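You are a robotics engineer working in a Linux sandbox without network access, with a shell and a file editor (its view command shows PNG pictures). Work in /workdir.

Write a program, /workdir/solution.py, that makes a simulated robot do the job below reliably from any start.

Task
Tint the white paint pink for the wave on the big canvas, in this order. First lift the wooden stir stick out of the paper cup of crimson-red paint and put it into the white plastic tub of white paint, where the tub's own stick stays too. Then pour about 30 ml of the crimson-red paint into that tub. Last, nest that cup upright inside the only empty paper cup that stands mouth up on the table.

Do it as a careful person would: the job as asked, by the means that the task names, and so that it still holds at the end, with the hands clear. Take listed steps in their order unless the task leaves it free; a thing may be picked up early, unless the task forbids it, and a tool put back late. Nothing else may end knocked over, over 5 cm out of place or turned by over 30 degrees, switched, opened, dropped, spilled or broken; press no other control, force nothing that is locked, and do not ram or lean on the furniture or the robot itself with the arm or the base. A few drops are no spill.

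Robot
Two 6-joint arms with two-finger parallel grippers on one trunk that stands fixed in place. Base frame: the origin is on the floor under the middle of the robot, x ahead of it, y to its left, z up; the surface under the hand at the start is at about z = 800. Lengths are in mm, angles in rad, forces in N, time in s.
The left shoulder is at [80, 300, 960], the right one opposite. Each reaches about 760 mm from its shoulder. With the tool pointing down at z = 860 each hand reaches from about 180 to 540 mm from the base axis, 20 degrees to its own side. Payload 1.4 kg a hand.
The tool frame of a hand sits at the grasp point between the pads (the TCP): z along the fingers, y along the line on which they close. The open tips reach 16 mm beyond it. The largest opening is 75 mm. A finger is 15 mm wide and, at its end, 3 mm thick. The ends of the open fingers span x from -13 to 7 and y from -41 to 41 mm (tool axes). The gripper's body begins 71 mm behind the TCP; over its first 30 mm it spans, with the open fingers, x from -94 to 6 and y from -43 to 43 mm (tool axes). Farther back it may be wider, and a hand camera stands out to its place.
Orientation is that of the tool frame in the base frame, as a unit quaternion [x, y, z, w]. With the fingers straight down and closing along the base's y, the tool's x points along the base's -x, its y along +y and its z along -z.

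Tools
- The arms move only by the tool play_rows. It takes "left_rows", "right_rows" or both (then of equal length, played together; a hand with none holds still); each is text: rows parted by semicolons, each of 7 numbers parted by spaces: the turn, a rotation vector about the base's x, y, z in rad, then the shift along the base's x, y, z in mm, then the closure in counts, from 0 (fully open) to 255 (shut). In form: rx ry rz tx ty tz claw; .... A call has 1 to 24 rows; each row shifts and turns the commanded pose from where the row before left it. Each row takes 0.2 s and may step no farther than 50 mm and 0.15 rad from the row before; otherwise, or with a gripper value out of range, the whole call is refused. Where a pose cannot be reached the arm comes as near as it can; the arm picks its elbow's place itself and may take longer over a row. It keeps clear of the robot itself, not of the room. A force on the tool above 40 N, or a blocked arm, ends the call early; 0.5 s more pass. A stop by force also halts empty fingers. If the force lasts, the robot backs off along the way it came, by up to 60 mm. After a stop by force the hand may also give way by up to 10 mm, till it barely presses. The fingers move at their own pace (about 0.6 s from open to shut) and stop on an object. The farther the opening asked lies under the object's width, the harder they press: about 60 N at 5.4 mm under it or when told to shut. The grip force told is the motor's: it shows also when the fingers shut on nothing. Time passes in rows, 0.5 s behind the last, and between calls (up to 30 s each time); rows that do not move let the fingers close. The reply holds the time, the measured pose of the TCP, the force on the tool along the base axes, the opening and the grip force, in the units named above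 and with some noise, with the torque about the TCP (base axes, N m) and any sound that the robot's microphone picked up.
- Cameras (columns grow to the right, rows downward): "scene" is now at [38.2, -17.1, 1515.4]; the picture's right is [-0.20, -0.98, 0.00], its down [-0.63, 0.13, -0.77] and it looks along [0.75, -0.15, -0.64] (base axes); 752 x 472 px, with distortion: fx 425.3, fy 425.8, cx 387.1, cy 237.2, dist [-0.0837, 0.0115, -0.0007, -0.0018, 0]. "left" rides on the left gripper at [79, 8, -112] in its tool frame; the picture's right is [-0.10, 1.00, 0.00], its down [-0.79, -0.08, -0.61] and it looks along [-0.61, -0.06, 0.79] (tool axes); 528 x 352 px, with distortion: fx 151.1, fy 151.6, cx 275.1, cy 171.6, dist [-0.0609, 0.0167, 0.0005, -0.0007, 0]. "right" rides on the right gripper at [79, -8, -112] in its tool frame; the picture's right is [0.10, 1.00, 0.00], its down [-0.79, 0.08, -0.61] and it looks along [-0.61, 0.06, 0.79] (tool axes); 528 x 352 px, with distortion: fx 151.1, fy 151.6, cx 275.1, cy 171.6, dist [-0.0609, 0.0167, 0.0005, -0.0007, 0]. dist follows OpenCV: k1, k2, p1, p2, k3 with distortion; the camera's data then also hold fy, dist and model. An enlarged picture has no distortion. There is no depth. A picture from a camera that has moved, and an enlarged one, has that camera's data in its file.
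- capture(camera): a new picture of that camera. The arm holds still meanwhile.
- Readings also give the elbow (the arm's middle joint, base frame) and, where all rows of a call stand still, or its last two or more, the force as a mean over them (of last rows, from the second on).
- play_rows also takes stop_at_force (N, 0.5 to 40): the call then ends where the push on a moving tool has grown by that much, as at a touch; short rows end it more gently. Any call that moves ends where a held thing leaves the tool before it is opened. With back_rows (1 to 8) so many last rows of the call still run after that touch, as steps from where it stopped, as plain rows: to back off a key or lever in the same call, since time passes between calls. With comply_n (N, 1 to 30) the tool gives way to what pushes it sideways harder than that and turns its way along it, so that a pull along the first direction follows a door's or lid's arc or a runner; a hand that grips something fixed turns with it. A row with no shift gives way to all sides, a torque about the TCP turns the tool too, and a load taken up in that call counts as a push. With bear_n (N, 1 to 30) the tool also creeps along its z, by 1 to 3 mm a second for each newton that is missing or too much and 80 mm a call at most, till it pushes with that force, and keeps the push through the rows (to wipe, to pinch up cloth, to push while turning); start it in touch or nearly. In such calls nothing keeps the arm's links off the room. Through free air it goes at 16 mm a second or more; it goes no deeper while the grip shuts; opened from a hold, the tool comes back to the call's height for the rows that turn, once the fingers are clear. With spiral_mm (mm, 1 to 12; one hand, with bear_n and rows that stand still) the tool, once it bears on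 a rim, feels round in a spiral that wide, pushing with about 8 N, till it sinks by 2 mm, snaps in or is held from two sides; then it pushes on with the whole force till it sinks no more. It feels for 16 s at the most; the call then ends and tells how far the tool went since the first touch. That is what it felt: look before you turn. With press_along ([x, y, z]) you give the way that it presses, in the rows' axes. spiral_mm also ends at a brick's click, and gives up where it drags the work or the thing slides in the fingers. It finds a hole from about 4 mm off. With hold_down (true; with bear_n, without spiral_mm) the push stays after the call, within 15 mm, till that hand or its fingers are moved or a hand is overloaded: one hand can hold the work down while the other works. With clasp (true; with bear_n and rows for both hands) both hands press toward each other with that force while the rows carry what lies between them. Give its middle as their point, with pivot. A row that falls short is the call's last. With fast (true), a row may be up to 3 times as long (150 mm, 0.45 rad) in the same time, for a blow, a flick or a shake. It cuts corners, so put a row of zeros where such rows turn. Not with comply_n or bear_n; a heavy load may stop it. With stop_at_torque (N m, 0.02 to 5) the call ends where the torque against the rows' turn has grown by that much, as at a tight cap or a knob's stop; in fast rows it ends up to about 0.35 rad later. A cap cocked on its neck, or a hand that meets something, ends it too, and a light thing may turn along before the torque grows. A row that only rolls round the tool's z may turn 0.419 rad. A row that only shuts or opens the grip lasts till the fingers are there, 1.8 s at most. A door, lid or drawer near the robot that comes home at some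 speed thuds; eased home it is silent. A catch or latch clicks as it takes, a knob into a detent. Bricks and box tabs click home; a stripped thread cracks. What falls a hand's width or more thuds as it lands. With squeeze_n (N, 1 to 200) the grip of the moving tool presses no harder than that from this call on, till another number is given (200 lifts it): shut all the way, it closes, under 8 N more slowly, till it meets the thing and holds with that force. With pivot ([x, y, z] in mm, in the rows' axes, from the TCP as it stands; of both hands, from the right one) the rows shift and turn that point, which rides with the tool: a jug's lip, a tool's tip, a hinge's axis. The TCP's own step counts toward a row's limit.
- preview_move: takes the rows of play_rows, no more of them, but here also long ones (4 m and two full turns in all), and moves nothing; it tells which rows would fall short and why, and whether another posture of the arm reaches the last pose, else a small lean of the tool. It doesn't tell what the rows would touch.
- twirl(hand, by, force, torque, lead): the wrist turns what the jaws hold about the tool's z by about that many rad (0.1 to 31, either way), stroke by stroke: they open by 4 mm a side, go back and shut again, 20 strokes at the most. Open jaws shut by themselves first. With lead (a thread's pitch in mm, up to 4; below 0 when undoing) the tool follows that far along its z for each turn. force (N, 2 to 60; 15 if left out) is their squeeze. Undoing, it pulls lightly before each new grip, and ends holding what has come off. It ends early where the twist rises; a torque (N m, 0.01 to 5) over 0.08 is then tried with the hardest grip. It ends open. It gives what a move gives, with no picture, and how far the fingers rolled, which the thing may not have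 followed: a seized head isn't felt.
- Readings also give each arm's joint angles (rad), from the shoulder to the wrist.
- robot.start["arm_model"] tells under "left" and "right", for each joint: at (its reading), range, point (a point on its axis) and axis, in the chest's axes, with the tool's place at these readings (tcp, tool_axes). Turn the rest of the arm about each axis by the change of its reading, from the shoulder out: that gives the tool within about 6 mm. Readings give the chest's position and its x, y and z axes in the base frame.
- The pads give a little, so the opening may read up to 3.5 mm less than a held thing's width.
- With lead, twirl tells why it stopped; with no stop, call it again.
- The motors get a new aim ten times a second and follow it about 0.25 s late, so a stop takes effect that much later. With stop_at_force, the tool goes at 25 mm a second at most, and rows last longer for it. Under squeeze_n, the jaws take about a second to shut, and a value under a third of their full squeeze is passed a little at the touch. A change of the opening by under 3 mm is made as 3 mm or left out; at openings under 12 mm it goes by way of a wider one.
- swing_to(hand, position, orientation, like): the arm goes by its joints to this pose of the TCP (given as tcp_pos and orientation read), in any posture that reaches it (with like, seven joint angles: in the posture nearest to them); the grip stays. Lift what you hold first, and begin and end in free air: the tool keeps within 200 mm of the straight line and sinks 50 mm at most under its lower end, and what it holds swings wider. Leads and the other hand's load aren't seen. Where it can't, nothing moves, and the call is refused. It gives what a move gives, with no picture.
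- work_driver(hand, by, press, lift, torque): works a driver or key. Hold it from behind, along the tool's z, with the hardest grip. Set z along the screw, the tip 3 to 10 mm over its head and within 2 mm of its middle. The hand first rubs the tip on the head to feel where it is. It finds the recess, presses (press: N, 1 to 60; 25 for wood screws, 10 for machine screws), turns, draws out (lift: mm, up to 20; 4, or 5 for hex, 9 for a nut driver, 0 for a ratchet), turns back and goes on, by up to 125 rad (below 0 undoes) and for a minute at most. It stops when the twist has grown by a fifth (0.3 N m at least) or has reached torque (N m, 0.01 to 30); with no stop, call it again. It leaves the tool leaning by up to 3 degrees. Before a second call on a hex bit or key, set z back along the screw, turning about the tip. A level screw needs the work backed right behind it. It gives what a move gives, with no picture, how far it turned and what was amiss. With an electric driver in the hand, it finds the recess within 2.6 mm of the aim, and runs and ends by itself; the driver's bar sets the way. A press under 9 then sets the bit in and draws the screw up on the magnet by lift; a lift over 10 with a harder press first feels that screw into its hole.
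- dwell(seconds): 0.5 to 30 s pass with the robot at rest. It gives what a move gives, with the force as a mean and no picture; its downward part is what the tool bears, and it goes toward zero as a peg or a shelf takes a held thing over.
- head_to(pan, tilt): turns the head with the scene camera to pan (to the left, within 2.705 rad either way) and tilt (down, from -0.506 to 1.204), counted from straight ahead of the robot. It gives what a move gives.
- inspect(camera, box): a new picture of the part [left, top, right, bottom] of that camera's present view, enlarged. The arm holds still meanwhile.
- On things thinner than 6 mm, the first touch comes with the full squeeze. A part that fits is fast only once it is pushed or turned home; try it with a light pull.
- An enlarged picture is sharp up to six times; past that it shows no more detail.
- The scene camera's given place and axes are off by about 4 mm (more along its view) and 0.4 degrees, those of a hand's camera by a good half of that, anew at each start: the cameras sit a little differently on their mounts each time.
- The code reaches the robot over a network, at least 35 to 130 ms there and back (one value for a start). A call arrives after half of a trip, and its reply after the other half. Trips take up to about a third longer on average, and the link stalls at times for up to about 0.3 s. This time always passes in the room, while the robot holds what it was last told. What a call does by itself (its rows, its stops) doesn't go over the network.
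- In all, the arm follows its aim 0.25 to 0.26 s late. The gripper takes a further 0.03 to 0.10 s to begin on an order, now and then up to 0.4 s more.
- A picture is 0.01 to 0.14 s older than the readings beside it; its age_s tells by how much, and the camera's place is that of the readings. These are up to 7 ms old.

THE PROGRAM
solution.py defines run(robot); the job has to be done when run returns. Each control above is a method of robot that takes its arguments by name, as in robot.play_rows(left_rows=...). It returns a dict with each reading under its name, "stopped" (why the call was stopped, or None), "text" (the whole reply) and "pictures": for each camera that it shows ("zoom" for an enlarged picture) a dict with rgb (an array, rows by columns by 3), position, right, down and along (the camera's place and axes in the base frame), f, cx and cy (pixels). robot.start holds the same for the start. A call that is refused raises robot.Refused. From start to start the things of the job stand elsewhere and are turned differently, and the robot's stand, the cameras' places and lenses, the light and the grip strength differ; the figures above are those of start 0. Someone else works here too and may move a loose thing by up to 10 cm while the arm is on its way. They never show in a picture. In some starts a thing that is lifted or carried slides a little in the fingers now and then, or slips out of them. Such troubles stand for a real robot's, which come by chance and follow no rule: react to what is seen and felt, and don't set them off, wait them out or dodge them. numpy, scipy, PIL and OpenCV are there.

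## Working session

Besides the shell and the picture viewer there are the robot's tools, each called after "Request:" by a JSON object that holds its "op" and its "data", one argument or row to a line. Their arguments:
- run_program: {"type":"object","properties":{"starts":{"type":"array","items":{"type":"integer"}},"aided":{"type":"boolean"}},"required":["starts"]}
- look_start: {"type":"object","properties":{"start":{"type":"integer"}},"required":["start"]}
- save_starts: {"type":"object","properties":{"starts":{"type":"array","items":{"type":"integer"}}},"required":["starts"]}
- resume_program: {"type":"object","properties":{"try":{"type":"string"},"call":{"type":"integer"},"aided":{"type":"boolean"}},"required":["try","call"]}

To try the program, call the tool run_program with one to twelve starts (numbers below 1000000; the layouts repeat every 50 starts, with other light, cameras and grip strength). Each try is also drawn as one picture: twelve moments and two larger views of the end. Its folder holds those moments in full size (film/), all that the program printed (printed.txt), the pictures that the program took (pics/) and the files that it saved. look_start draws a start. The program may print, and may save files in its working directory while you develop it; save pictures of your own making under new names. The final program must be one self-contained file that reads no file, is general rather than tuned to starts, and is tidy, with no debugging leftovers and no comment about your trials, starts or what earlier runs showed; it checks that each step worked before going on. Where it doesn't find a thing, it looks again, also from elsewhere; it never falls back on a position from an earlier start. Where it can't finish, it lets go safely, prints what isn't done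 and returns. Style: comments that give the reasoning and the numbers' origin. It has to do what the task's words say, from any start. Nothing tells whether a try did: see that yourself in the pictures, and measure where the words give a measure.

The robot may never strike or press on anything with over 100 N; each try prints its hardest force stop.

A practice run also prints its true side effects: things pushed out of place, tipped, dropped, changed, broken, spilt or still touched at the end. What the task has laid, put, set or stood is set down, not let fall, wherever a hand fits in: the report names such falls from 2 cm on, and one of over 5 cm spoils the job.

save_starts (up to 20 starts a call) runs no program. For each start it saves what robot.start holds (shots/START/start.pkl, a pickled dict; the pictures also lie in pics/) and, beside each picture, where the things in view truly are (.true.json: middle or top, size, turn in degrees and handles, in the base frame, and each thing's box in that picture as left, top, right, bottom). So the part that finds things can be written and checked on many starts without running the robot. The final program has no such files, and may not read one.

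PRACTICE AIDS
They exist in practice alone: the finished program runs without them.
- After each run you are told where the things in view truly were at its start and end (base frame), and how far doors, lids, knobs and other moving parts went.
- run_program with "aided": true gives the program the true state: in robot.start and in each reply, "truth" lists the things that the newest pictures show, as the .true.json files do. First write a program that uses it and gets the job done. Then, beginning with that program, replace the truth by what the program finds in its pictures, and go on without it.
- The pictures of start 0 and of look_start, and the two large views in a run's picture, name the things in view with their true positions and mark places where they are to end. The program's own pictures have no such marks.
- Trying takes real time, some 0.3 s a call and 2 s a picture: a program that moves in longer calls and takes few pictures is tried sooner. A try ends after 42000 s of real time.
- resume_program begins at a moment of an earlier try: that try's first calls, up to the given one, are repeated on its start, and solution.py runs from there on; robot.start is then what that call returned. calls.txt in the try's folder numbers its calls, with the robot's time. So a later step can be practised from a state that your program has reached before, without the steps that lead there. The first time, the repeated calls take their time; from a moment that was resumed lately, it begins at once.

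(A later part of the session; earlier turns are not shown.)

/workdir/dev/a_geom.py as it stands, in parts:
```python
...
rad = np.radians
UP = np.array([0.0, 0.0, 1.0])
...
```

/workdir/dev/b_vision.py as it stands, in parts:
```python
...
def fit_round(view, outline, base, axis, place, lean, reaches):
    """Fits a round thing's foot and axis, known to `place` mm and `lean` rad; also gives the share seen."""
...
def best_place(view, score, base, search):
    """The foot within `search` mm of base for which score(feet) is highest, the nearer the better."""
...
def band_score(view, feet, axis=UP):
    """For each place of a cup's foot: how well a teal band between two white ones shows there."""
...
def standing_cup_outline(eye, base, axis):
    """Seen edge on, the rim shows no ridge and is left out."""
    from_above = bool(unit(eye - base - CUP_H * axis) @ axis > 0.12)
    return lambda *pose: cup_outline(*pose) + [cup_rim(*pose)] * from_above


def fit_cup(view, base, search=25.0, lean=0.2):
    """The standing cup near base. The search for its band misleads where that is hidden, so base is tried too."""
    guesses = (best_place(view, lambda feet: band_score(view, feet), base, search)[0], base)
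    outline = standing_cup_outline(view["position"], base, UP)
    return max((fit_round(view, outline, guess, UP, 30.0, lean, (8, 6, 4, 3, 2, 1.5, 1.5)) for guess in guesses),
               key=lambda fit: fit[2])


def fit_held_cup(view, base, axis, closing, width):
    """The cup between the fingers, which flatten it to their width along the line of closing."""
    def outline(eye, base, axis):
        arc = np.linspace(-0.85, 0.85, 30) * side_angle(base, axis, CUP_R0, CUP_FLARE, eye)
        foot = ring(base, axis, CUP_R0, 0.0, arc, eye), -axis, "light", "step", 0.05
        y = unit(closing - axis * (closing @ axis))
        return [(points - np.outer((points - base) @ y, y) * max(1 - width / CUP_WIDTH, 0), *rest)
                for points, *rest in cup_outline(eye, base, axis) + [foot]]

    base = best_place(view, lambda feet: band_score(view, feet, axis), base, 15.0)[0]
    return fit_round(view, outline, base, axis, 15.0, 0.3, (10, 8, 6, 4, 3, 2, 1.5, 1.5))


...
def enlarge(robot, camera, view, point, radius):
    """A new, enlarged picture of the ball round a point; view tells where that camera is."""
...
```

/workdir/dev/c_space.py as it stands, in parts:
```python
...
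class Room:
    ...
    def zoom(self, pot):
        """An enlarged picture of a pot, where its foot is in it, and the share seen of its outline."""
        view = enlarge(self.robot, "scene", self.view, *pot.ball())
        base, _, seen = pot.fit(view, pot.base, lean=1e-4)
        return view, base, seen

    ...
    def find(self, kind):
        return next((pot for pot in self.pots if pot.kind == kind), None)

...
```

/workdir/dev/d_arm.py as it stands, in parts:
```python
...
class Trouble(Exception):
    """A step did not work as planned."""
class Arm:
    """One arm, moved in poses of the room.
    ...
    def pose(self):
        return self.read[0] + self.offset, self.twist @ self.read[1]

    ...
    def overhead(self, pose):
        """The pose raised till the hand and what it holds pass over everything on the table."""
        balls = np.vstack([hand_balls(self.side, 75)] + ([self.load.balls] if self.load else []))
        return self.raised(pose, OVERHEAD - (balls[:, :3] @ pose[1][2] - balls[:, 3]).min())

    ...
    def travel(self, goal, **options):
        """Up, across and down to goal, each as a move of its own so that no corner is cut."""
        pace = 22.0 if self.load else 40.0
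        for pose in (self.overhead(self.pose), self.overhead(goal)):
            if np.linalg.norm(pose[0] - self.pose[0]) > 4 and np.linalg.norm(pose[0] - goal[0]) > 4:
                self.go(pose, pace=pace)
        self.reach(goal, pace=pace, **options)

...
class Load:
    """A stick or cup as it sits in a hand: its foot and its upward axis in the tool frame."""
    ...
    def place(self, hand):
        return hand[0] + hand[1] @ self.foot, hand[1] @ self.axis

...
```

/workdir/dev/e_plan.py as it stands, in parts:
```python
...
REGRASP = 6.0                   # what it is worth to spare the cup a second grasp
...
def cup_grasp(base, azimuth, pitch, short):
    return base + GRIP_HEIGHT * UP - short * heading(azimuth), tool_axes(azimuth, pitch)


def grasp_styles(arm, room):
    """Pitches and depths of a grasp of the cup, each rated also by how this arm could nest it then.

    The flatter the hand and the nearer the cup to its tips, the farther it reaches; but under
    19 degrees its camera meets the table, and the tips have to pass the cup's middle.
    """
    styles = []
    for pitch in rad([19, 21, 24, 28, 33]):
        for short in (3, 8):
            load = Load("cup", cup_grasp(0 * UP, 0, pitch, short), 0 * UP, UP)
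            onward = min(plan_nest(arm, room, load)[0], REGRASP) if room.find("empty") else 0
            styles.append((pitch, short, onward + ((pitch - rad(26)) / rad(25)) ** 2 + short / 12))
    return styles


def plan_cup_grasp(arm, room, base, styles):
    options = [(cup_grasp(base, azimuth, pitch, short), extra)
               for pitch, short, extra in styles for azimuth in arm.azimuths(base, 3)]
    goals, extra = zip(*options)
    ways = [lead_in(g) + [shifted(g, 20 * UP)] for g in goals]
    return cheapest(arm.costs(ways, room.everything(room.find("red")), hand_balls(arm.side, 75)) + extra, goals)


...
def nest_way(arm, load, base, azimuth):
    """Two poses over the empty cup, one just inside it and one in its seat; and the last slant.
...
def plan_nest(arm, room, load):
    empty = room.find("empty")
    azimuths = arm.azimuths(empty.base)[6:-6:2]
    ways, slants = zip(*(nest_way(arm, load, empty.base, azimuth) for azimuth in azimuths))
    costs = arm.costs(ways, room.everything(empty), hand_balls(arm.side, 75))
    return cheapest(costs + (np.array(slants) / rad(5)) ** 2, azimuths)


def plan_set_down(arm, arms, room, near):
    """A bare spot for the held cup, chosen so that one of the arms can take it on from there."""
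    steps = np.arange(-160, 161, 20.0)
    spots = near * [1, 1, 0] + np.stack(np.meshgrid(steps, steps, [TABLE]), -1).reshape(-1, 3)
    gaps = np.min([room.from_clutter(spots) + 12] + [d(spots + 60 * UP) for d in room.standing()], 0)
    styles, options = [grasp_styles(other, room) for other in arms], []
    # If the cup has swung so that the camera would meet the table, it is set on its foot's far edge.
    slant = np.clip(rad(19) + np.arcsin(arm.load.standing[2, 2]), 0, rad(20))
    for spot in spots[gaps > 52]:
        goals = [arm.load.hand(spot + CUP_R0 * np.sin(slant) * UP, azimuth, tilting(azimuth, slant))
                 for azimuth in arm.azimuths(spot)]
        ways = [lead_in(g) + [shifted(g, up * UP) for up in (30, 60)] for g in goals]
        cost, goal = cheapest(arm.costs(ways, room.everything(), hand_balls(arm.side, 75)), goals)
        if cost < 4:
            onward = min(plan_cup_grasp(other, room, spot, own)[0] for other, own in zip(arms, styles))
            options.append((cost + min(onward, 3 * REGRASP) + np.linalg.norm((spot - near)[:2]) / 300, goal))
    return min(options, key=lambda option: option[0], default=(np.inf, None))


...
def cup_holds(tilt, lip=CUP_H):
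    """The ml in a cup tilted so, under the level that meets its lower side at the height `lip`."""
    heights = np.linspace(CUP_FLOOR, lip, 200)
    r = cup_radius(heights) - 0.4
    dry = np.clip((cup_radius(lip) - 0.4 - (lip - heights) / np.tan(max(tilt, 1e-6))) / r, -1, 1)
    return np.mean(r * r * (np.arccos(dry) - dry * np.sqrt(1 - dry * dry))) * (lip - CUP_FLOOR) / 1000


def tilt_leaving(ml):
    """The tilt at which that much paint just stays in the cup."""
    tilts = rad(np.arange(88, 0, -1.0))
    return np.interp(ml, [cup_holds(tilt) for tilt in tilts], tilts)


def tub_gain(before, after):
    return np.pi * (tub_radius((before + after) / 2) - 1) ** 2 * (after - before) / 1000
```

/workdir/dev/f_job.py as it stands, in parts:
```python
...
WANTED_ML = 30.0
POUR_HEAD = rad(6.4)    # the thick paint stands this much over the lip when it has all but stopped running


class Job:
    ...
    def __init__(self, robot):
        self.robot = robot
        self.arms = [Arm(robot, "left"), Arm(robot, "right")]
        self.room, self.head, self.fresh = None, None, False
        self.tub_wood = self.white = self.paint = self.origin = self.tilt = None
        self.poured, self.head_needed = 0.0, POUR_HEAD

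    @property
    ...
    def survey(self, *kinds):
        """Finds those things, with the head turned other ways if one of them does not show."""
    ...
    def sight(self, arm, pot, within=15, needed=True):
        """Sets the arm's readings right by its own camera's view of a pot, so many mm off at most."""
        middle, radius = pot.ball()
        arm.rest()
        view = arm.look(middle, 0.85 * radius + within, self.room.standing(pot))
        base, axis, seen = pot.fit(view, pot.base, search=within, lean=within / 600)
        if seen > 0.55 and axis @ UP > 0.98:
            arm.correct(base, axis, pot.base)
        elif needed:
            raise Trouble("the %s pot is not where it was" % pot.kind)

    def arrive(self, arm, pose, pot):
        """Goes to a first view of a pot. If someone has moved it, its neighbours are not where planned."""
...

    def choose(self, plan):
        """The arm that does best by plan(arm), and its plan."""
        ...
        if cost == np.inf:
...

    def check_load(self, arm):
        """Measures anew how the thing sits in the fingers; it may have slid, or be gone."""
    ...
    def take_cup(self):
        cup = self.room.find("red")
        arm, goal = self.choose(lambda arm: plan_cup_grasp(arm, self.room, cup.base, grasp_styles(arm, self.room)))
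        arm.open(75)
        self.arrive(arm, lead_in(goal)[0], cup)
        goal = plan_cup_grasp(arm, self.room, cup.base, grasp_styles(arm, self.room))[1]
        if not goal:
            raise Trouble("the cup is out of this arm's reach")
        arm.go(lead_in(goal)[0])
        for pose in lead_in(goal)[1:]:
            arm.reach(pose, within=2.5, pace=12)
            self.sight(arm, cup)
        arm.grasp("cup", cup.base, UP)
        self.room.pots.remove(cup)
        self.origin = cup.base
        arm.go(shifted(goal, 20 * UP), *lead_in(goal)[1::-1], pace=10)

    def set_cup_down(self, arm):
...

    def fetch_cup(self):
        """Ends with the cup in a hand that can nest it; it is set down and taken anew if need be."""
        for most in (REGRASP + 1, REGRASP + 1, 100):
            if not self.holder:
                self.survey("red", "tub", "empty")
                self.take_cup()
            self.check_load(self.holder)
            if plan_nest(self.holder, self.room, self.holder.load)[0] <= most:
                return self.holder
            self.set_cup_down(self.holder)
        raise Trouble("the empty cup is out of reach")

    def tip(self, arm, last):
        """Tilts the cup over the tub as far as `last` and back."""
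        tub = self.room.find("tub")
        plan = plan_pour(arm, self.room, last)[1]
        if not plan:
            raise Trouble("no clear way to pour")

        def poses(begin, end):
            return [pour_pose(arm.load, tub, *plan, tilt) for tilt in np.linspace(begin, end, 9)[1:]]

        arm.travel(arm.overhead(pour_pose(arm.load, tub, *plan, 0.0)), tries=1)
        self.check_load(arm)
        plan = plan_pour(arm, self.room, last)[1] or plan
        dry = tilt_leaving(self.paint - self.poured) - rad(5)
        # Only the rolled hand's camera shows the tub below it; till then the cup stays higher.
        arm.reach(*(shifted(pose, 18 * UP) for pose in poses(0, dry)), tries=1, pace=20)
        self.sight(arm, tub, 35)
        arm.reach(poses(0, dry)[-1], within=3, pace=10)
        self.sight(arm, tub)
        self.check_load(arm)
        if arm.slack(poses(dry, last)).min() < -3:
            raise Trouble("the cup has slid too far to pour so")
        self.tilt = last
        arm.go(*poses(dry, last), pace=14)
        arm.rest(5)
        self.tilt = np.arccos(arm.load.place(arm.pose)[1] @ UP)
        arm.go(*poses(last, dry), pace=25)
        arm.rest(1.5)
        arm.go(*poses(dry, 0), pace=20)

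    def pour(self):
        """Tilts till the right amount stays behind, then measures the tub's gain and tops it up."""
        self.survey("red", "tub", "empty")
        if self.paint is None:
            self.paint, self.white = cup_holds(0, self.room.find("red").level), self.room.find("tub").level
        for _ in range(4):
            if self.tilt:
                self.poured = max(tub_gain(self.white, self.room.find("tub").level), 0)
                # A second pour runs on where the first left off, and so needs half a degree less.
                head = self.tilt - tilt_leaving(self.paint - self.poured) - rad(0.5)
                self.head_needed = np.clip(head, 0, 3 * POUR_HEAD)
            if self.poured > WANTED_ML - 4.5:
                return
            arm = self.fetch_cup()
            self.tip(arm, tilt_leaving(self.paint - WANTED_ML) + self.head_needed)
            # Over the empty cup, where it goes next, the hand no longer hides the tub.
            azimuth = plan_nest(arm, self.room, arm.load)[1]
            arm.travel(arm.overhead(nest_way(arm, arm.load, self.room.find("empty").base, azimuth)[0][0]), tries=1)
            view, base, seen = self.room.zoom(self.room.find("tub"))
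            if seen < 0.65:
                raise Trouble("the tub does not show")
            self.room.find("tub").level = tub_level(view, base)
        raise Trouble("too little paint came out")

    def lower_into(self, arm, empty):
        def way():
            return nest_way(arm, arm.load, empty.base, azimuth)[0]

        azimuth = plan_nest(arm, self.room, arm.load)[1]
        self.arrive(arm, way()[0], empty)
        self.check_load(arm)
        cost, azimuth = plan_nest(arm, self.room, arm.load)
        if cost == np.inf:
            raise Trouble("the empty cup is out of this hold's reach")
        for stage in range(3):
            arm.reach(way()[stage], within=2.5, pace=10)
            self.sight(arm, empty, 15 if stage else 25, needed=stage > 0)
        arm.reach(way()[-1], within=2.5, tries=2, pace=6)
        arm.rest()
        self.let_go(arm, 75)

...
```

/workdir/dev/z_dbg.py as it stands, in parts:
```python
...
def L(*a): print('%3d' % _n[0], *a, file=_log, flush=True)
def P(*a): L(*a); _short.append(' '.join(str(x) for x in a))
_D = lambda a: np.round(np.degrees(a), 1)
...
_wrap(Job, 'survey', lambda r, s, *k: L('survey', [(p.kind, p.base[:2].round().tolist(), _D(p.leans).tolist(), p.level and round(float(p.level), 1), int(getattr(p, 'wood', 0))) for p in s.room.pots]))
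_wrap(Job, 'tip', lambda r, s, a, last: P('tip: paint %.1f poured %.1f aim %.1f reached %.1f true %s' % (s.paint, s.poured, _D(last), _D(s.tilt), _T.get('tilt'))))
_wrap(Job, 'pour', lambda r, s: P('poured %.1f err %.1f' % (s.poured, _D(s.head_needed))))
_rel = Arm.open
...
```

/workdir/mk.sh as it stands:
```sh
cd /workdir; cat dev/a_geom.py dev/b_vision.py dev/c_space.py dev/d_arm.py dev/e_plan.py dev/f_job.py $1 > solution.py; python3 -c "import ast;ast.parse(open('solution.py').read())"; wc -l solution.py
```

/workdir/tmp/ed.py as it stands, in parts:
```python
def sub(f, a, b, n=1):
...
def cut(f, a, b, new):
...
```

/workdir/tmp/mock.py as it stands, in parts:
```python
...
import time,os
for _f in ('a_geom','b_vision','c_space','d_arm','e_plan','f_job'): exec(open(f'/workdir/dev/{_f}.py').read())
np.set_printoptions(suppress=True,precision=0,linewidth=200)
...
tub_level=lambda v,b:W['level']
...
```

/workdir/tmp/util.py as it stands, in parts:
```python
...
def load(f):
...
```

```bash
cd /workdir; rm -rf dev_bak2; cp -r dev dev_bak2; cd tmp; cat ed.py; cat > e40.py <<'E'
from ed import *
cut('b_vision','def fit_cup(','def fit_held_cup(','''def fit_cup(view, base, search=25.0, lean=0.2):
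    """The standing cup within `search` mm of base.

    Where its band is partly hidden, a wide search runs to a neighbour's, so narrower ones are tried too.
    """
    guesses = [best_place(view, lambda feet: band_score(view, feet), base, part * search)[0] for part in (1, 0.5)]
    outline = standing_cup_outline(view["position"], base, UP)
    fits = [fit_round(view, outline, guess, UP, 30.0, lean, (8, 6, 4, 3, 2, 1.5, 1.5)) for guess in guesses + [base]]
    return max(((foot, axis, seen * (np.linalg.norm(foot - base) < search + 15)) for foot, axis, seen in fits),
               key=lambda fit: fit[2])


''')
cut('e_plan','def grasp_styles(','def plan_cup_grasp(','''def grasp_styles(arms, room):
    """For each arm, pitches and depths of a grasp of the cup, rated also by how it could nest it then.

    The flatter the hand and the nearer the cup to its tips, the farther it reaches; but under
    19 degrees its camera meets the table, and the tips have to pass the cup's middle.
    Also gives the cost of nesting above which a second grasp is the better way.
    """
    styles = [(pitch, short) for pitch in rad([19, 21, 24, 28, 33]) for short in (3, 8)]
    loads = [Load("cup", cup_grasp(0 * UP, 0, *style), 0 * UP, UP) for style in styles]
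    onward = np.array([[plan_nest(arm, room, load)[0] for load in loads] for arm in arms])
    most = min(onward.min(), 30) + REGRASP
    return {arm: [(pitch, short, min(cost, most) + ((pitch - rad(26)) / rad(25)) ** 2 + short / 12)
                  for (pitch, short), cost in zip(styles, costs)] for arm, costs in zip(arms, onward)}, most


''')
sub('e_plan','''    styles, options = [grasp_styles(other, room) for other in arms], []
''','''    (styles, most), options = grasp_styles(arms, room), []
''')
sub('e_plan','''            onward = min(plan_cup_grasp(other, room, spot, own)[0] for other, own in zip(arms, styles))
            options.append((cost + min(onward, 3 * REGRASP) + np.linalg.norm((spot - near)[:2]) / 300, goal))
''','''            onward = min(plan_cup_grasp(other, room, spot, styles[other])[0] for other in arms)
            options.append((cost + min(onward, most + REGRASP) + np.linalg.norm((spot - near)[:2]) / 300, goal))
''')
sub('e_plan','''    empty = room.find("empty")
    azimuths''','''    empty = room.find("empty")
    if not empty:
        return np.inf, None
    azimuths''')
sub('f_job','''        arm, goal = self.choose(lambda arm: plan_cup_grasp(arm, self.room, cup.base, grasp_styles(arm, self.room)))
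''','''        styles = grasp_styles(self.arms, self.room)[0]
        arm, goal = self.choose(lambda arm: plan_cup_grasp(arm, self.room, cup.base, styles[arm]))
''')
sub('f_job','''cup.base, grasp_styles(arm, self.room))[1]''','''cup.base, grasp_styles(self.arms, self.room)[0][arm])[1]''')
cut('f_job','    def fetch_cup(','    def tip(','''    def fetch_cup(self):
        """Ends with the cup in a hand; it is set down and taken anew if that hold is bad for nesting."""
        for last in (False, False, True):
            if not self.holder:
                self.survey("red", "tub", "empty")
                self.take_cup()
            arm = self.holder
            self.check_load(arm)
            if last or plan_nest(arm, self.room, arm.load)[0] < grasp_styles(self.arms, self.room)[1]:
                return arm
            self.set_cup_down(arm)

''')
cut('f_job','    def pour(','    def lower_into(','''    def measure(self, arm):
        """The tub's gain, seen with the hand over the empty cup, where it goes next, or else parked."""
        tub, azimuth = self.room.find("tub"), plan_nest(arm, self.room, arm.load)[1]
        if azimuth is not None:
            arm.travel(arm.overhead(nest_way(arm, arm.load, self.room.find("empty").base, azimuth)[0][0]), tries=1)
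        view, base, seen = self.room.zoom(tub)
        if seen > 0.75:
            tub.level = tub_level(view, base)
        else:
            self.fresh = False
            self.survey("tub", "empty")

    def pour(self):
        """Tilts till the right amount stays behind, then measures the tub's gain and tops it up."""
        self.survey("red", "tub", "empty")
        if self.paint is None:
            self.paint, self.white = cup_holds(0, self.room.find("red").level), self.room.find("tub").level
        for _ in range(4):
            head = POUR_HEAD
            if self.tilts:
                self.poured = max(tub_gain(self.white, self.room.find("tub").level), 0)
                head = self.tilts[-1] - tilt_leaving(self.paint - self.poured) - WETTED * (len(self.tilts) == 1)
            if self.poured > WANTED_ML - 6:
                return
            arm = self.fetch_cup()
            self.tip(arm, tilt_leaving(self.paint - WANTED_ML) + np.clip(head, 0, 2 * POUR_HEAD))
            self.measure(arm)
        raise Trouble("too little paint came out")

''')
sub('f_job','''POUR_HEAD = rad(6.4)    # the thick paint stands this much over the lip when it has all but stopped running
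''','''POUR_HEAD = rad(6.7)    # the thick paint stands this much over the lip when it has stopped running
WETTED = rad(2.0)       # and so much less when it runs a second time, over a wet wall
''')
sub('f_job','''self.origin = self.tilt = None
        self.poured, self.head_needed = 0.0, POUR_HEAD
''','''self.origin = None
        self.poured, self.tilts = 0.0, []
''')
sub('f_job','''        self.tilt = last
''','''        self.tilts.append(last)
''')
sub('f_job','''        self.tilt = np.arccos(''','''        self.tilts[-1] = np.arccos(''')
cut('f_job','    def lower_into(','        for stage in range(3):','''    def lower_into(self, arm, empty):
        def aim():
            azimuth = plan_nest(arm, self.room, arm.load)[1]
            if azimuth is None:
                raise Trouble("the empty cup is out of this hold's reach")
            return lambda: nest_way(arm, arm.load, empty.base, azimuth)[0]

        self.arrive(arm, aim()()[0], empty)
        self.check_load(arm)
        way = aim()
''')
sub('f_job','''        if seen > 0.55 and axis @ UP > 0.98:
''','''        # The errors of the readings and of the head camera add up to 35 mm; more is a pot that was moved.
        if seen > 0.55 and axis @ UP > 0.98 and np.linalg.norm(arm.offset + pot.base - base) < 50:
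''')
sub('z_dbg','''_D(s.tilt), _T''','''_D(s.tilts[-1]), _T''')
sub('z_dbg','''P('poured %.1f err %.1f' % (s.poured, _D(s.head_needed))))''','''P('poured %.1f' % s.poured))
_rest = Arm.rest
def _hrest(s, seconds=1.2):
    _rest(s, seconds)
    if seconds == 5:
        j = _T['job']; f, a = s.load.place(s.pose); v = enlarge(s.robot, 'scene', j.room.view, f + 40 * a, 80)
        L('HEADPIC', f.tolist(), a.tolist(), s.pose[1][:, 1].tolist(), s.width, _T['cup'] if 'cup' in _T else None)
Arm.rest = _hrest''')
E
python3 e40.py; cd ..; sh mk.sh dev/z_dbg.py; timeout 500 python3 tmp/mock.py 2 38 10
```

```text
def sub(f, a, b, n=1):
    f='/workdir/dev/'+f
    s=open(f).read(); assert s.count(a)>=1, (f,a); s=s.replace(a,b) if n==0 else s.replace(a,b,n); open(f,'w').write(s)
def cut(f, a, b, new):
    f='/workdir/dev/'+f
    s=open(f).read(); i=s.index(a); j=s.index(b,i) if b else len(s); open(f,'w').write(s[:i]+new+s[j:])
1534 solution.py
2 stick l az-32 p25; set az-57 p40; cup r az-15 p19; pour az14 as80 m18; nest az20 p16 h27 sl3 6s
38 stick l az-32 p25; set az-55 p40; cup l az-12 p19; pour az-40 as80 m18; nest az-13 p10 h33 sl9 6s
10 stick l az-32 p25; set az-54 p40; cup l az-13 p19; pour az-44 as80 m18; nest az-5 p13 h27 sl6 6sTraceback (most recent call last):
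  File "/workdir/tmp/e40.py", line 2, in <module>
    cut('b_vision','def fit_cup(','def fit_held_cup(','''def fit_cup(view, base, search=25.0, lean=0.2):
    ~~~^^^^^^^^^^^^^^^^^^^^^^^^^^^^^^^^^^^^^^^^^^^^^^^^^^^^^^^^^^^^^^^^^^^^^^^^^^^^^^^^^^^^^^^^^^^^^^^^^
        """The standing cup within `search` mm of base.
        ^^^^^^^^^^^^^^^^^^^^^^^^^^^^^^^^^^^^^^^^^^^^^^^
    ...<9 lines>...
    
    
    ''')
    ^^^^
  File "/workdir/tmp/ed.py", line 6, in cut
    s=open(f).read(); i=s.index(a); j=s.index(b,i) if b else len(s); open(f,'w').write(s[:i]+new+s[j:])
      ~~~~^^^
FileNotFoundError: [Errno 2] No such file or directory: '/workdir/dev/b_vision'
```

```bash
cd /workdir/tmp; sed -i "s#f='/workdir/dev/'+f#f='/workdir/dev/'+f.replace('.py','')+'.py'#" ed.py; python3 e40.py; cd ..; sh mk.sh dev/z_dbg.py; timeout 500 python3 tmp/mock.py 2 38 10
```

```text
1555 solution.py
2 stick l az-32 p25; set az-57 p40; cup r az-15 p19; pour az14 as80 m18; nest az20 p16 h27 sl3 11s
38 stick l az-32 p25; set az-55 p40; cup l az-12 p19; pour az-40 as80 m18; nest az-13 p10 h33 sl9 11s
10 stick l az-32 p25; set az-54 p40; cup l az-13 p19; pour az-44 as80 m18; nest az-5 p13 h27 sl6 11s
```

Request:
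{"op": "run_program", "data": {
  "starts": [2,38,17,18,19,21,22,23],
  "aided": true
}}

```text
start 2: the program ran to its end; ended at 255 s after 168 calls; force stops 0; side effects: none; picture: runs/034_start2/film.png
truly, at the start (base frame, mm): magenta stir stick middle [675.0, -112.0, 867.0], turned 148.0 degrees; white paint tub middle [510.0, -185.0, 854.0], turned 90.0 degrees; magenta paint cup middle [693.0, -123.0, 839.0], turned 90.0 degrees; empty paper cup middle [715.0, 88.0, 839.0], turned 10.0 degrees; white stir stick middle [507.0, -176.0, 861.0], turned 109.0 degrees; upturned paper cup middle [654.0, -228.0, 839.0], turned -50.0 degrees; airbrush middle [522.0, -8.0, 808.0], turned 179.0 degrees; blue stir stick middle [758.0, -68.0, 867.0], turned -173.0 degrees
truly, at the end (base frame, mm): magenta stir stick middle [496.0, -181.0, 863.0], turned 111.0 degrees; white paint tub middle [510.0, -185.0, 854.0], turned 90.0 degrees; magenta paint cup middle [715.0, 89.0, 868.0], turned 141.0 degrees; empty paper cup middle [715.0, 89.0, 839.0], turned 10.0 degrees; white stir stick middle [510.0, -175.0, 861.0], turned 112.0 degrees; upturned paper cup middle [654.0, -228.0, 839.0], turned -50.0 degrees
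truly, parts that move: airbrush trigger slides from 0 (shut) to 3 (open) mm: -0 at the start, -0 to -0 on the way, -0 at the end
Done: about 40 ml poured.
shut l 14.7 [650.3 -93.2 912.5] az-32 p20
release stick [ 498.3 -202.7  810.1] tilt 20.2
shut r 59.2 [ 695.6 -123.4  868.8] az-12 p24
release cup [675.  -62.3 801.7] tilt 0.9
  true [671.0, -62.0, 842.0] 1 [803.0, 882.0]
shut l 59.4 [672.1 -60.3 869.7] az-48 p24
tip: paint 94.3 poured 0.0 aim 62.1 reached 62.1 true 63
poured 40.0
release cup [719.1  90.7 826.6] tilt 0.4
  true [714.0, 88.0, 867.0] 1 [827.0, 907.0]

start 38: the program ran to its end; ended at 191 s after 132 calls; force stops 0; side effects: none; picture: runs/034_start38/film.png
truly, at the start (base frame, mm): magenta stir stick middle [675.0, -12.0, 867.0], turned 148.0 degrees; white paint tub middle [510.0, -85.0, 854.0], turned 90.0 degrees; magenta paint cup middle [693.0, -23.0, 839.0], turned 90.0 degrees; empty paper cup middle [811.0, 124.0, 839.0], turned 3.0 degrees; white stir stick middle [507.0, -76.0, 861.0], turned 109.0 degrees; airbrush middle [522.0, 92.0, 808.0], turned 179.0 degrees; airbrush trigger middle [512.0, 65.0, 811.0], slid to -0.0 (shut 0.0, open 3.0); upturned paper cup middle [654.0, -128.0, 839.0], turned -50.0 degrees; blue stir stick middle [758.0, 32.0, 867.0], turned -173.0 degrees
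truly, at the end (base frame, mm): magenta stir stick middle [494.0, -80.0, 864.0], turned 109.0 degrees; white paint tub middle [510.0, -85.0, 854.0], turned 90.0 degrees; magenta paint cup middle [812.0, 124.0, 869.0], turned 84.0 degrees; empty paper cup middle [812.0, 124.0, 839.0], turned 2.0 degrees; white stir stick middle [508.0, -76.0, 861.0], turned 109.0 degrees
truly, parts that move: airbrush trigger slides from 0 (shut) to 3 (open) mm: -0 at the start, -0 to -0 on the way, -0 at the end
Done: about 29 ml poured.
shut l 14.4 [653.2 -11.3 914.5] az-34 p25
release stick [ 499.1 -115.6  804.5] tilt 19.6
shut l 58.9 [693.6 -37.9 867.7] az-13 p19
tip: paint 81.3 poured 0.0 aim 65.8 reached 65.9 true 66
poured 29.2
release cup [825.3 104.5 842.9] tilt 10.9
  true [810.0, 124.0, 882.0] 7 [839.0, 926.0]

start 17: the program ran to its end; ended at 193 s after 132 calls; force stops 0; side effects: none; picture: runs/034_start17/film.png
truly, at the start (base frame, mm): magenta stir stick middle [575.0, -62.0, 867.0], turned 148.0 degrees; white paint tub middle [410.0, -135.0, 854.0], turned 90.0 degrees; magenta paint cup middle [593.0, -73.0, 839.0], turned 90.0 degrees; empty paper cup middle [653.0, 113.0, 839.0], turned 144.0 degrees; white stir stick middle [407.0, -126.0, 861.0], turned 109.0 degrees; upturned paper cup middle [554.0, -178.0, 839.0], turned -50.0 degrees; airbrush middle [422.0, 42.0, 808.0], turned 179.0 degrees; airbrush trigger middle [412.0, 15.0, 811.0], slid to -0.0 (shut 0.0, open 3.0); large wet canvas middle [750.0, -450.0, 893.0], turned 90.0 degrees; blue stir stick middle [658.0, -18.0, 867.0], turned -173.0 degrees; blue paint cup middle [679.0, -16.0, 839.0], turned 90.0 degrees
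truly, at the end (base frame, mm): magenta stir stick middle [389.0, -127.0, 864.0], turned 102.0 degrees; white paint tub middle [410.0, -135.0, 854.0], turned 90.0 degrees; magenta paint cup middle [652.0, 115.0, 869.0], turned 99.0 degrees; empty paper cup middle [652.0, 115.0, 839.0], turned 142.0 degrees; white stir stick middle [408.0, -126.0, 862.0], turned 108.0 degrees; upturned paper cup middle [554.0, -178.0, 839.0], turned -50.0 degrees; upturned paper cup middle [554.0, -722.0, 839.0], turned -50.0 degrees
truly, parts that move: airbrush trigger slides from 0 (shut) to 3 (open) mm: -0 at the start, -0 to -0 on the way, -0 at the end
Done: about 36 ml poured.
shut l 14.6 [554.3 -45.  911.5] az-30 p25
release stick [ 391.8 -145.   806.9] tilt 12.0
shut l 59.1 [596.7 -76.  868.9] az-8 p28
tip: paint 87.7 poured 0.0 aim 63.9 reached 63.7 true 66
poured 36.1
release cup [660.2 113.3 828.3] tilt 0.3
  true [653.0, 114.0, 869.0] 1 [829.0, 909.0]

start 18: the program ran to its end; ended at 186 s after 133 calls; force stops 0; side effects: none; picture: runs/034_start18/film.png
truly, at the start (base frame, mm): magenta stir stick middle [575.0, -62.0, 867.0], turned 148.0 degrees; white paint tub middle [410.0, -135.0, 854.0], turned 90.0 degrees; magenta paint cup middle [593.0, -73.0, 839.0], turned 90.0 degrees; empty paper cup middle [674.0, 94.0, 839.0], turned 152.0 degrees; white stir stick middle [407.0, -126.0, 861.0], turned 109.0 degrees; upturned paper cup middle [554.0, -178.0, 839.0], turned -50.0 degrees; airbrush middle [422.0, 42.0, 808.0], turned 179.0 degrees; airbrush trigger middle [412.0, 15.0, 811.0], slid to -0.0 (shut 0.0, open 3.0); large wet canvas middle [750.0, -450.0, 893.0], turned 90.0 degrees; blue stir stick middle [658.0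, -18.0, 867.0], turned -173.0 degrees; blue paint cup middle [679.0, -16.0, 839.0], turned 90.0 degrees; upturned paper cup middle [554.0, -722.0, 839.0], turned -50.0 degrees
truly, at the end (base frame, mm): magenta stir stick middle [392.0, -131.0, 863.0], turned 115.0 degrees; white paint tub middle [410.0, -135.0, 854.0], turned 90.0 degrees; magenta paint cup middle [674.0, 94.0, 869.0], turned 95.0 degrees; empty paper cup middle [674.0, 94.0, 839.0], turned 152.0 degrees; white stir stick middle [407.0, -126.0, 862.0], turned 109.0 degrees; upturned paper cup middle [554.0, -178.0, 839.0], turned -50.0 degrees; upturned paper cup middle [554.0, -722.0, 839.0], turned -50.0 degrees
truly, parts that move: airbrush trigger slides from 0 (shut) to 3 (open) mm: -0 at the start, -0 to -0 on the way, -0 at the end
Done: about 29 ml poured.
shut l 14.6 [546.6 -39.6 912.9] az-28 p25
release stick [ 396.7 -150.3  803.1] tilt 20.1
shut l 59.0 [594.1 -67.2 867.9] az-11 p24
tip: paint 91.7 poured 0.0 aim 62.8 reached 62.6 true 64
poured 29.1
release cup [675.5  97.4 828. ] tilt 0.0
  true [673.0, 94.0, 869.0] 2 [828.0, 909.0]

start 19: the program ran to its end; ended at 185 s after 128 calls; force stops 0; side effects: none; picture: runs/034_start19/film.png
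truly, at the start (base frame, mm): magenta stir stick middle [675.0, -62.0, 867.0], turned 148.0 degrees; white paint tub middle [510.0, -135.0, 854.0], turned 90.0 degrees; magenta paint cup middle [693.0, -73.0, 839.0], turned 90.0 degrees; empty paper cup middle [686.0, 134.0, 839.0], turned -30.0 degrees; white stir stick middle [507.0, -126.0, 861.0], turned 109.0 degrees; upturned paper cup middle [654.0, -178.0, 839.0], turned -50.0 degrees; airbrush middle [522.0, 42.0, 808.0], turned 179.0 degrees; airbrush trigger middle [512.0, 15.0, 811.0], slid to -0.0 (shut 0.0, open 3.0)
truly, at the end (base frame, mm): magenta stir stick middle [494.0, -130.0, 863.0], turned 109.0 degrees; white paint tub middle [510.0, -135.0, 854.0], turned 90.0 degrees; magenta paint cup middle [686.0, 133.0, 868.0], turned 116.0 degrees; empty paper cup middle [686.0, 133.0, 839.0], turned -32.0 degrees; white stir stick middle [509.0, -126.0, 861.0], turned 109.0 degrees
truly, parts that move: airbrush trigger slides from 0 (shut) to 3 (open) mm: -0 at the start, -0 to -0 on the way, -0 at the end
Done: about 26 ml poured.
shut l 14.7 [651.2 -43.7 918.4] az-32 p25
release stick [ 500.5 -149.3  808.5] tilt 20.2
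shut l 58.0 [697.8 -69.2 869.5] az-12 p21
tip: paint 93.4 poured 0.0 aim 62.3 reached 62.3 true 63
poured 26.1
release cup [692.7 136.8 828.8] tilt 0.4
  true [685.0, 133.0, 870.0] 2 [829.0, 910.0]

start 21: the program ran to its end; ended at 186 s after 129 calls; force stops 0; side effects: none; picture: runs/034_start21/film.png
truly, at the start (base frame, mm): magenta stir stick middle [675.0, -62.0, 867.0], turned 148.0 degrees; white paint tub middle [510.0, -135.0, 854.0], turned 90.0 degrees; magenta paint cup middle [693.0, -73.0, 839.0], turned 90.0 degrees; empty paper cup middle [722.0, 93.0, 839.0], turned 143.0 degrees; white stir stick middle [507.0, -126.0, 861.0], turned 109.0 degrees; upturned paper cup middle [654.0, -178.0, 839.0], turned -50.0 degrees; airbrush middle [522.0, 42.0, 808.0], turned 179.0 degrees; airbrush trigger middle [512.0, 15.0, 811.0], slid to -0.0 (shut 0.0, open 3.0)
truly, at the end (base frame, mm): magenta stir stick middle [494.0, -130.0, 863.0], turned 109.0 degrees; white paint tub middle [510.0, -135.0, 854.0], turned 90.0 degrees; magenta paint cup middle [727.0, 96.0, 868.0], turned 146.0 degrees; empty paper cup middle [727.0, 96.0, 839.0], turned 141.0 degrees; white stir stick middle [509.0, -126.0, 861.0], turned 109.0 degrees
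truly, parts that move: airbrush trigger slides from 0 (shut) to 3 (open) mm: -0 at the start, -0 to -0 on the way, -0 at the end
Done: about 29 ml poured.
shut l 14.4 [639.4 -44.9 915.2] az-30 p20
release stick [ 487.3 -155.1  807. ] tilt 19.9
shut r 58.5 [681.2 -71.6 869.2] az-16 p19
tip: paint 106.3 poured 0.0 aim 58.8 reached 58.9 true 58
poured 29.1
release cup [719.9  96.1 828. ] tilt 6.1
  true [719.0, 91.0, 869.0] 6 [825.0, 913.0]

start 22: the program ran to its end; ended at 242 s after 156 calls; force stops 0; side effects: none; picture: runs/034_start22/film.png
truly, at the start (base frame, mm): magenta stir stick middle [625.0, -12.0, 867.0], turned 148.0 degrees; white paint tub middle [460.0, -85.0, 854.0], turned 90.0 degrees; magenta paint cup middle [643.0, -23.0, 839.0], turned 90.0 degrees; empty paper cup middle [740.0, 143.0, 839.0], turned -22.0 degrees; white stir stick middle [457.0, -76.0, 861.0], turned 109.0 degrees; airbrush middle [472.0, 92.0, 808.0], turned 179.0 degrees; airbrush trigger middle [462.0, 65.0, 811.0], slid to -0.0 (shut 0.0, open 3.0); upturned paper cup middle [604.0, -128.0, 839.0], turned -50.0 degrees; blue stir stick middle [708.0, 32.0, 867.0], turned -173.0 degrees; large wet canvas middle [800.0, -400.0, 893.0], turned 90.0 degrees; blue paint cup middle [729.0, 34.0, 839.0], turned 90.0 degrees; upturned paper cup middle [604.0, -672.0, 839.0], turned -50.0 degrees
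truly, at the end (base frame, mm): magenta stir stick middle [446.0, -80.0, 862.0], turned 112.0 degrees; white paint tub middle [460.0, -85.0, 854.0], turned 90.0 degrees; magenta paint cup middle [739.0, 143.0, 868.0], turned 76.0 degrees; empty paper cup middle [739.0, 143.0, 839.0], turned -21.0 degrees; upturned paper cup middle [604.0, -672.0, 839.0], turned -50.0 degrees; white stir stick middle [459.0, -76.0, 862.0], turned 110.0 degrees; airbrush middle [472.0, 92.0, 808.0], turned 179.0 degrees
truly, parts that move: airbrush trigger slides from 0 (shut) to 3 (open) mm: -0 at the start, -0 to -0 on the way, -0 at the end
Done: about 34 ml poured.
shut l 14.6 [604.9   2.5 915.1] az-32 p25
release stick [ 450.1 -105.1  807.5] tilt 20.0
shut l 58.2 [650.3 -24.3 870.6] az-11 p24
tip: paint 101.0 poured 0.0 aim 60.3 reached 60.7 true 59
tip: paint 101.0 poured 19.9 aim 61.5 reached 61.5 true 62
poured 33.8
release cup [750.  143.4 828.3] tilt 0.1
  true [737.0, 142.0, 869.0] 2 [828.0, 910.0]

start 23: the program ran to its end; ended at 234 s after 153 calls; force stops 0; side effects: none; picture: runs/034_start23/film.png
truly, at the start (base frame, mm): magenta stir stick middle [575.0, -62.0, 867.0], turned 148.0 degrees; white paint tub middle [410.0, -135.0, 854.0], turned 90.0 degrees; magenta paint cup middle [593.0, -73.0, 839.0], turned 90.0 degrees; empty paper cup middle [694.0, 92.0, 839.0], turned 9.0 degrees; white stir stick middle [407.0, -126.0, 861.0], turned 109.0 degrees; upturned paper cup middle [554.0, -178.0, 839.0], turned -50.0 degrees; airbrush middle [422.0, 42.0, 808.0], turned 179.0 degrees; airbrush trigger middle [412.0, 15.0, 811.0], slid to -0.0 (shut 0.0, open 3.0); blue stir stick middle [658.0, -18.0, 867.0], turned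 -173.0 degrees; large wet canvas middle [750.0, -450.0, 893.0], turned 90.0 degrees; blue paint cup middle [679.0, -16.0, 839.0], turned 90.0 degrees
truly, at the end (base frame, mm): magenta stir stick middle [396.0, -131.0, 863.0], turned 111.0 degrees; white paint tub middle [410.0, -135.0, 854.0], turned 90.0 degrees; magenta paint cup middle [698.0, 92.0, 869.0], turned 90.0 degrees; empty paper cup middle [698.0, 92.0, 839.0], turned 8.0 degrees; white stir stick middle [410.0, -125.0, 861.0], turned 111.0 degrees; upturned paper cup middle [554.0, -178.0, 839.0], turned -50.0 degrees; upturned paper cup middle [554.0, -722.0, 839.0], turned -50.0 degrees
truly, parts that move: airbrush trigger slides from 0 (shut) to 3 (open) mm: -0 at the start, -0 to -0 on the way, -0 at the end
Done: about 28 ml poured.
shut l 14.4 [548.  -46.8 913.9] az-30 p25
release stick [ 385.4 -147.3  806.4] tilt 11.8
shut l 61.5 [593.3 -73.1 869.2] az-17 p28
tip: paint 81.3 poured 0.0 aim 65.8 reached 65.8 true 66
tip: paint 81.3 poured 21.5 aim 66.3 reached 65.8 true 68
poured 28.4
release cup [695.4  88.5 825.9] tilt 2.2
  true [698.0, 92.0, 867.0] 0 [828.0, 906.0]
```

```bash
cd /workdir; cat tmp/z1.py | head -50; sed -n '95,125p' runs/033_start16/calls.txt | cut -c1-80; cat tmp/v.py | head -30
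```

```text
# ======== development only
import json as _json, traceback as _tb
np.set_printoptions(suppress=True, precision=1, linewidth=200)
_log = open('log.txt', 'w'); _short = []; _T = {}; _n = [0]
def L(*a): print('%3d' % _n[0], *a, file=_log, flush=True)
def P(*a): L(*a); _short.append(' '.join(str(x) for x in a))
_D = lambda a: np.round(np.degrees(a), 1)
def _ap(g): return '%s az%.0f p%.0f' % (g[0], _D(bearing(g[1][:, 2])), _D(np.arcsin(-g[1][2, 2])))
class _Spy:
    def __init__(s, r): s._r = r; s.start = r.start; s.Refused = r.Refused
    def __getattr__(s, k):
        f = getattr(s._r, k)
        def g(**kw):
            r = f(**kw); _n[0] += 1
            for t in r.get('truth') or []:
                if isinstance(t, dict) and 'centre' in t and 'upturned' not in t['name']:
                    o = _T.get(t['name'])
                    if t['name'] == 'magenta paint cup':
                        _T['cup'] = t
                        if k == 'dwell' and kw['seconds'] > 3: _T['tilt'] = t['tilt']
                    if o and np.linalg.norm(np.subtract(o['centre'], t['centre'])) > 2.5: L('   TRUTH', t['name'], t['centre'], t.get('yaw'), t.get('tilt'), t.get('foot_top_z'))
                    if not o or np.linalg.norm(np.subtract(o['centre'], t['centre'])) > 2.5: _T[t['name']] = t
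            if r.get('stopped'): P('STOPPED', r['stopped'])
            x = [q for q in r if q not in s.start and 'joints allow' not in q and q != 'truth' and 'mean' not in q and 'times' not in q and q != 'taken']
            if x: L('   NOTE', {k: str(r[k])[:150] for k in x})
            return r
        return g
def _wrap(cls, name, after):
    f = getattr(cls, name)
    def g(s, *a, **k):
        r = f(s, *a, **k); after(r, s, *a, **k); return r
    setattr(cls, name, g)
_wrap(Arm, 'reach', lambda r, s, *p, **k: L('reach', s.side[0], _ap(p[-1]), 'miss', s.pose[0] - p[-1][0], 'tw', _D(turn_vector(s.pose[1] @ p[-1][1].T)), 'lead', s.lead[0], 'slack %.0f' % s.slack([s.pose])[0]))
_wrap(Arm, 'correct', lambda r, s, seen, ax, base: L('  sight', seen - base, 'ax', _D(ax[:2]), 'off', s.offset, 'twist', _D(turn_vector(s.twist)), 'tcp-base', s.pose[0] - base))
_wrap(Arm, 'calibrate', lambda r, s: L('mount', s.mount))
_wrap(Arm, 'shut', lambda r, s: (L if s.load else P)('shut', s.side[0], s.width, _ap(s.pose)))
_wrap(Job, 'check_load', lambda r, s, a: L('  load', a.load.kind, a.load.foot, _D(np.arcsin(a.load.axis[1:])), 'w', a.width))
_wrap(Job, 'survey', lambda r, s, *k: L('survey', [(p.kind, p.base[:2].round().tolist(), _D(p.leans).tolist(), p.level and round(float(p.level), 1), int(getattr(p, 'wood', 0))) for p in s.room.pots]))
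_wrap(Job, 'tip', lambda r, s, a, last: P('tip: paint %.1f poured %.1f aim %.1f reached %.1f true %s' % (s.paint, s.poured, _D(last), _D(s.tilt), _T.get('tilt'))))
_wrap(Job, 'pour', lambda r, s: P('poured %.1f err %.1f' % (s.poured, _D(s.head_needed))))
_rel = Arm.open
def _release(s, o):
    if s.load: f, a = s.load.place(s.pose); P('release', s.load.kind, f, 'tilt', _D(np.arccos(a[2])))
    if s.load and _T.get('cup') and s.load.kind == 'cup': P('  true', _T['cup']['centre'], _T['cup']['tilt'], _T['cup']['foot_top_z'])
    _rel(s, o)
Arm.open = _release
for _name in ('fit_round', 'fit_stick'):
    def _mk(f, name):
95 126.8 s inspect
96 127.1 s inspect
97 130.2 s play_rows
98 130.4 s inspect
99 130.7 s inspect
100 131.8 s dwell
101 131.9 s inspect
102 133.3 s dwell
103 133.4 s inspect
104 134.7 s dwell
105 134.8 s inspect
106 136.0 s dwell
107 136.1 s inspect
108 136.4 s inspect
109 137.5 s dwell
110 137.6 s inspect
111 138.9 s dwell
112 139.0 s inspect
113 140.3 s dwell
114 140.4 s inspect
115 143.8 s dwell
116 143.9 s inspect
117 147.2 s dwell
118 147.3 s inspect
119 150.6 s dwell
120 150.7 s inspect
121 153.9 s dwell
122 154.0 s inspect
123 157.3 s dwell
124 159.3 s play_rows
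125 161.5 s dwell
from util import *
import os
if os.path.exists('tmp/m.png'): os.remove('tmp/m.png')
def rd(a):
    r,s=(a.split(':')+['*'])[:2]; return glob.glob('runs/%03d_start%s'%(int(r),s))[0]
run=rd(sys.argv[1]); cols=int(sys.argv[2]); sc=float(sys.argv[3]); ims=[]; names=[]
args=sys.argv[4:]
if args and args[0][0]=='c':   # pictures taken by calls a-b
    a,b=map(int,args[0][1:].split('-')); calls=[l.split() for l in open(run+'/calls.txt')]
    pc=[int(c[0]) for c in calls if c[-1] in('inspect','capture')]; fs=[f for f in sorted(glob.glob(run+'/pics/*.png')) if '/000_' not in f]
    items=[(f,'c%d'%c) for c,f in zip(pc,fs) if a<=c<=b]
else:
    items=[]
    for n in args:
        if '/' in n: r,n=n.split('/'); run=rd(r)
        items.append((glob.glob(f'{run}/pics/{int(n):03d}_*.png')[0],n))
for f,n in items:
    im=cv2.imread(f)
    if im.shape[1]==528: im=im[::-1,::-1].copy()
    im=(255*(im/255.)**0.8).astype('uint8')
    ims.append(cv2.resize(im,(int(528*sc),int(528*sc*im.shape[0]/im.shape[1])),interpolation=cv2.INTER_AREA if sc<=1 else cv2.INTER_CUBIC)); names.append(n+' '+f.split('/')[-1][:3])
mont(ims,'tmp/m.png',cols,1,names)
```

```bash
cd /workdir; python3 tmp/v.py 033:16 4 0.7 c95-122
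```

```text
(no output)
```

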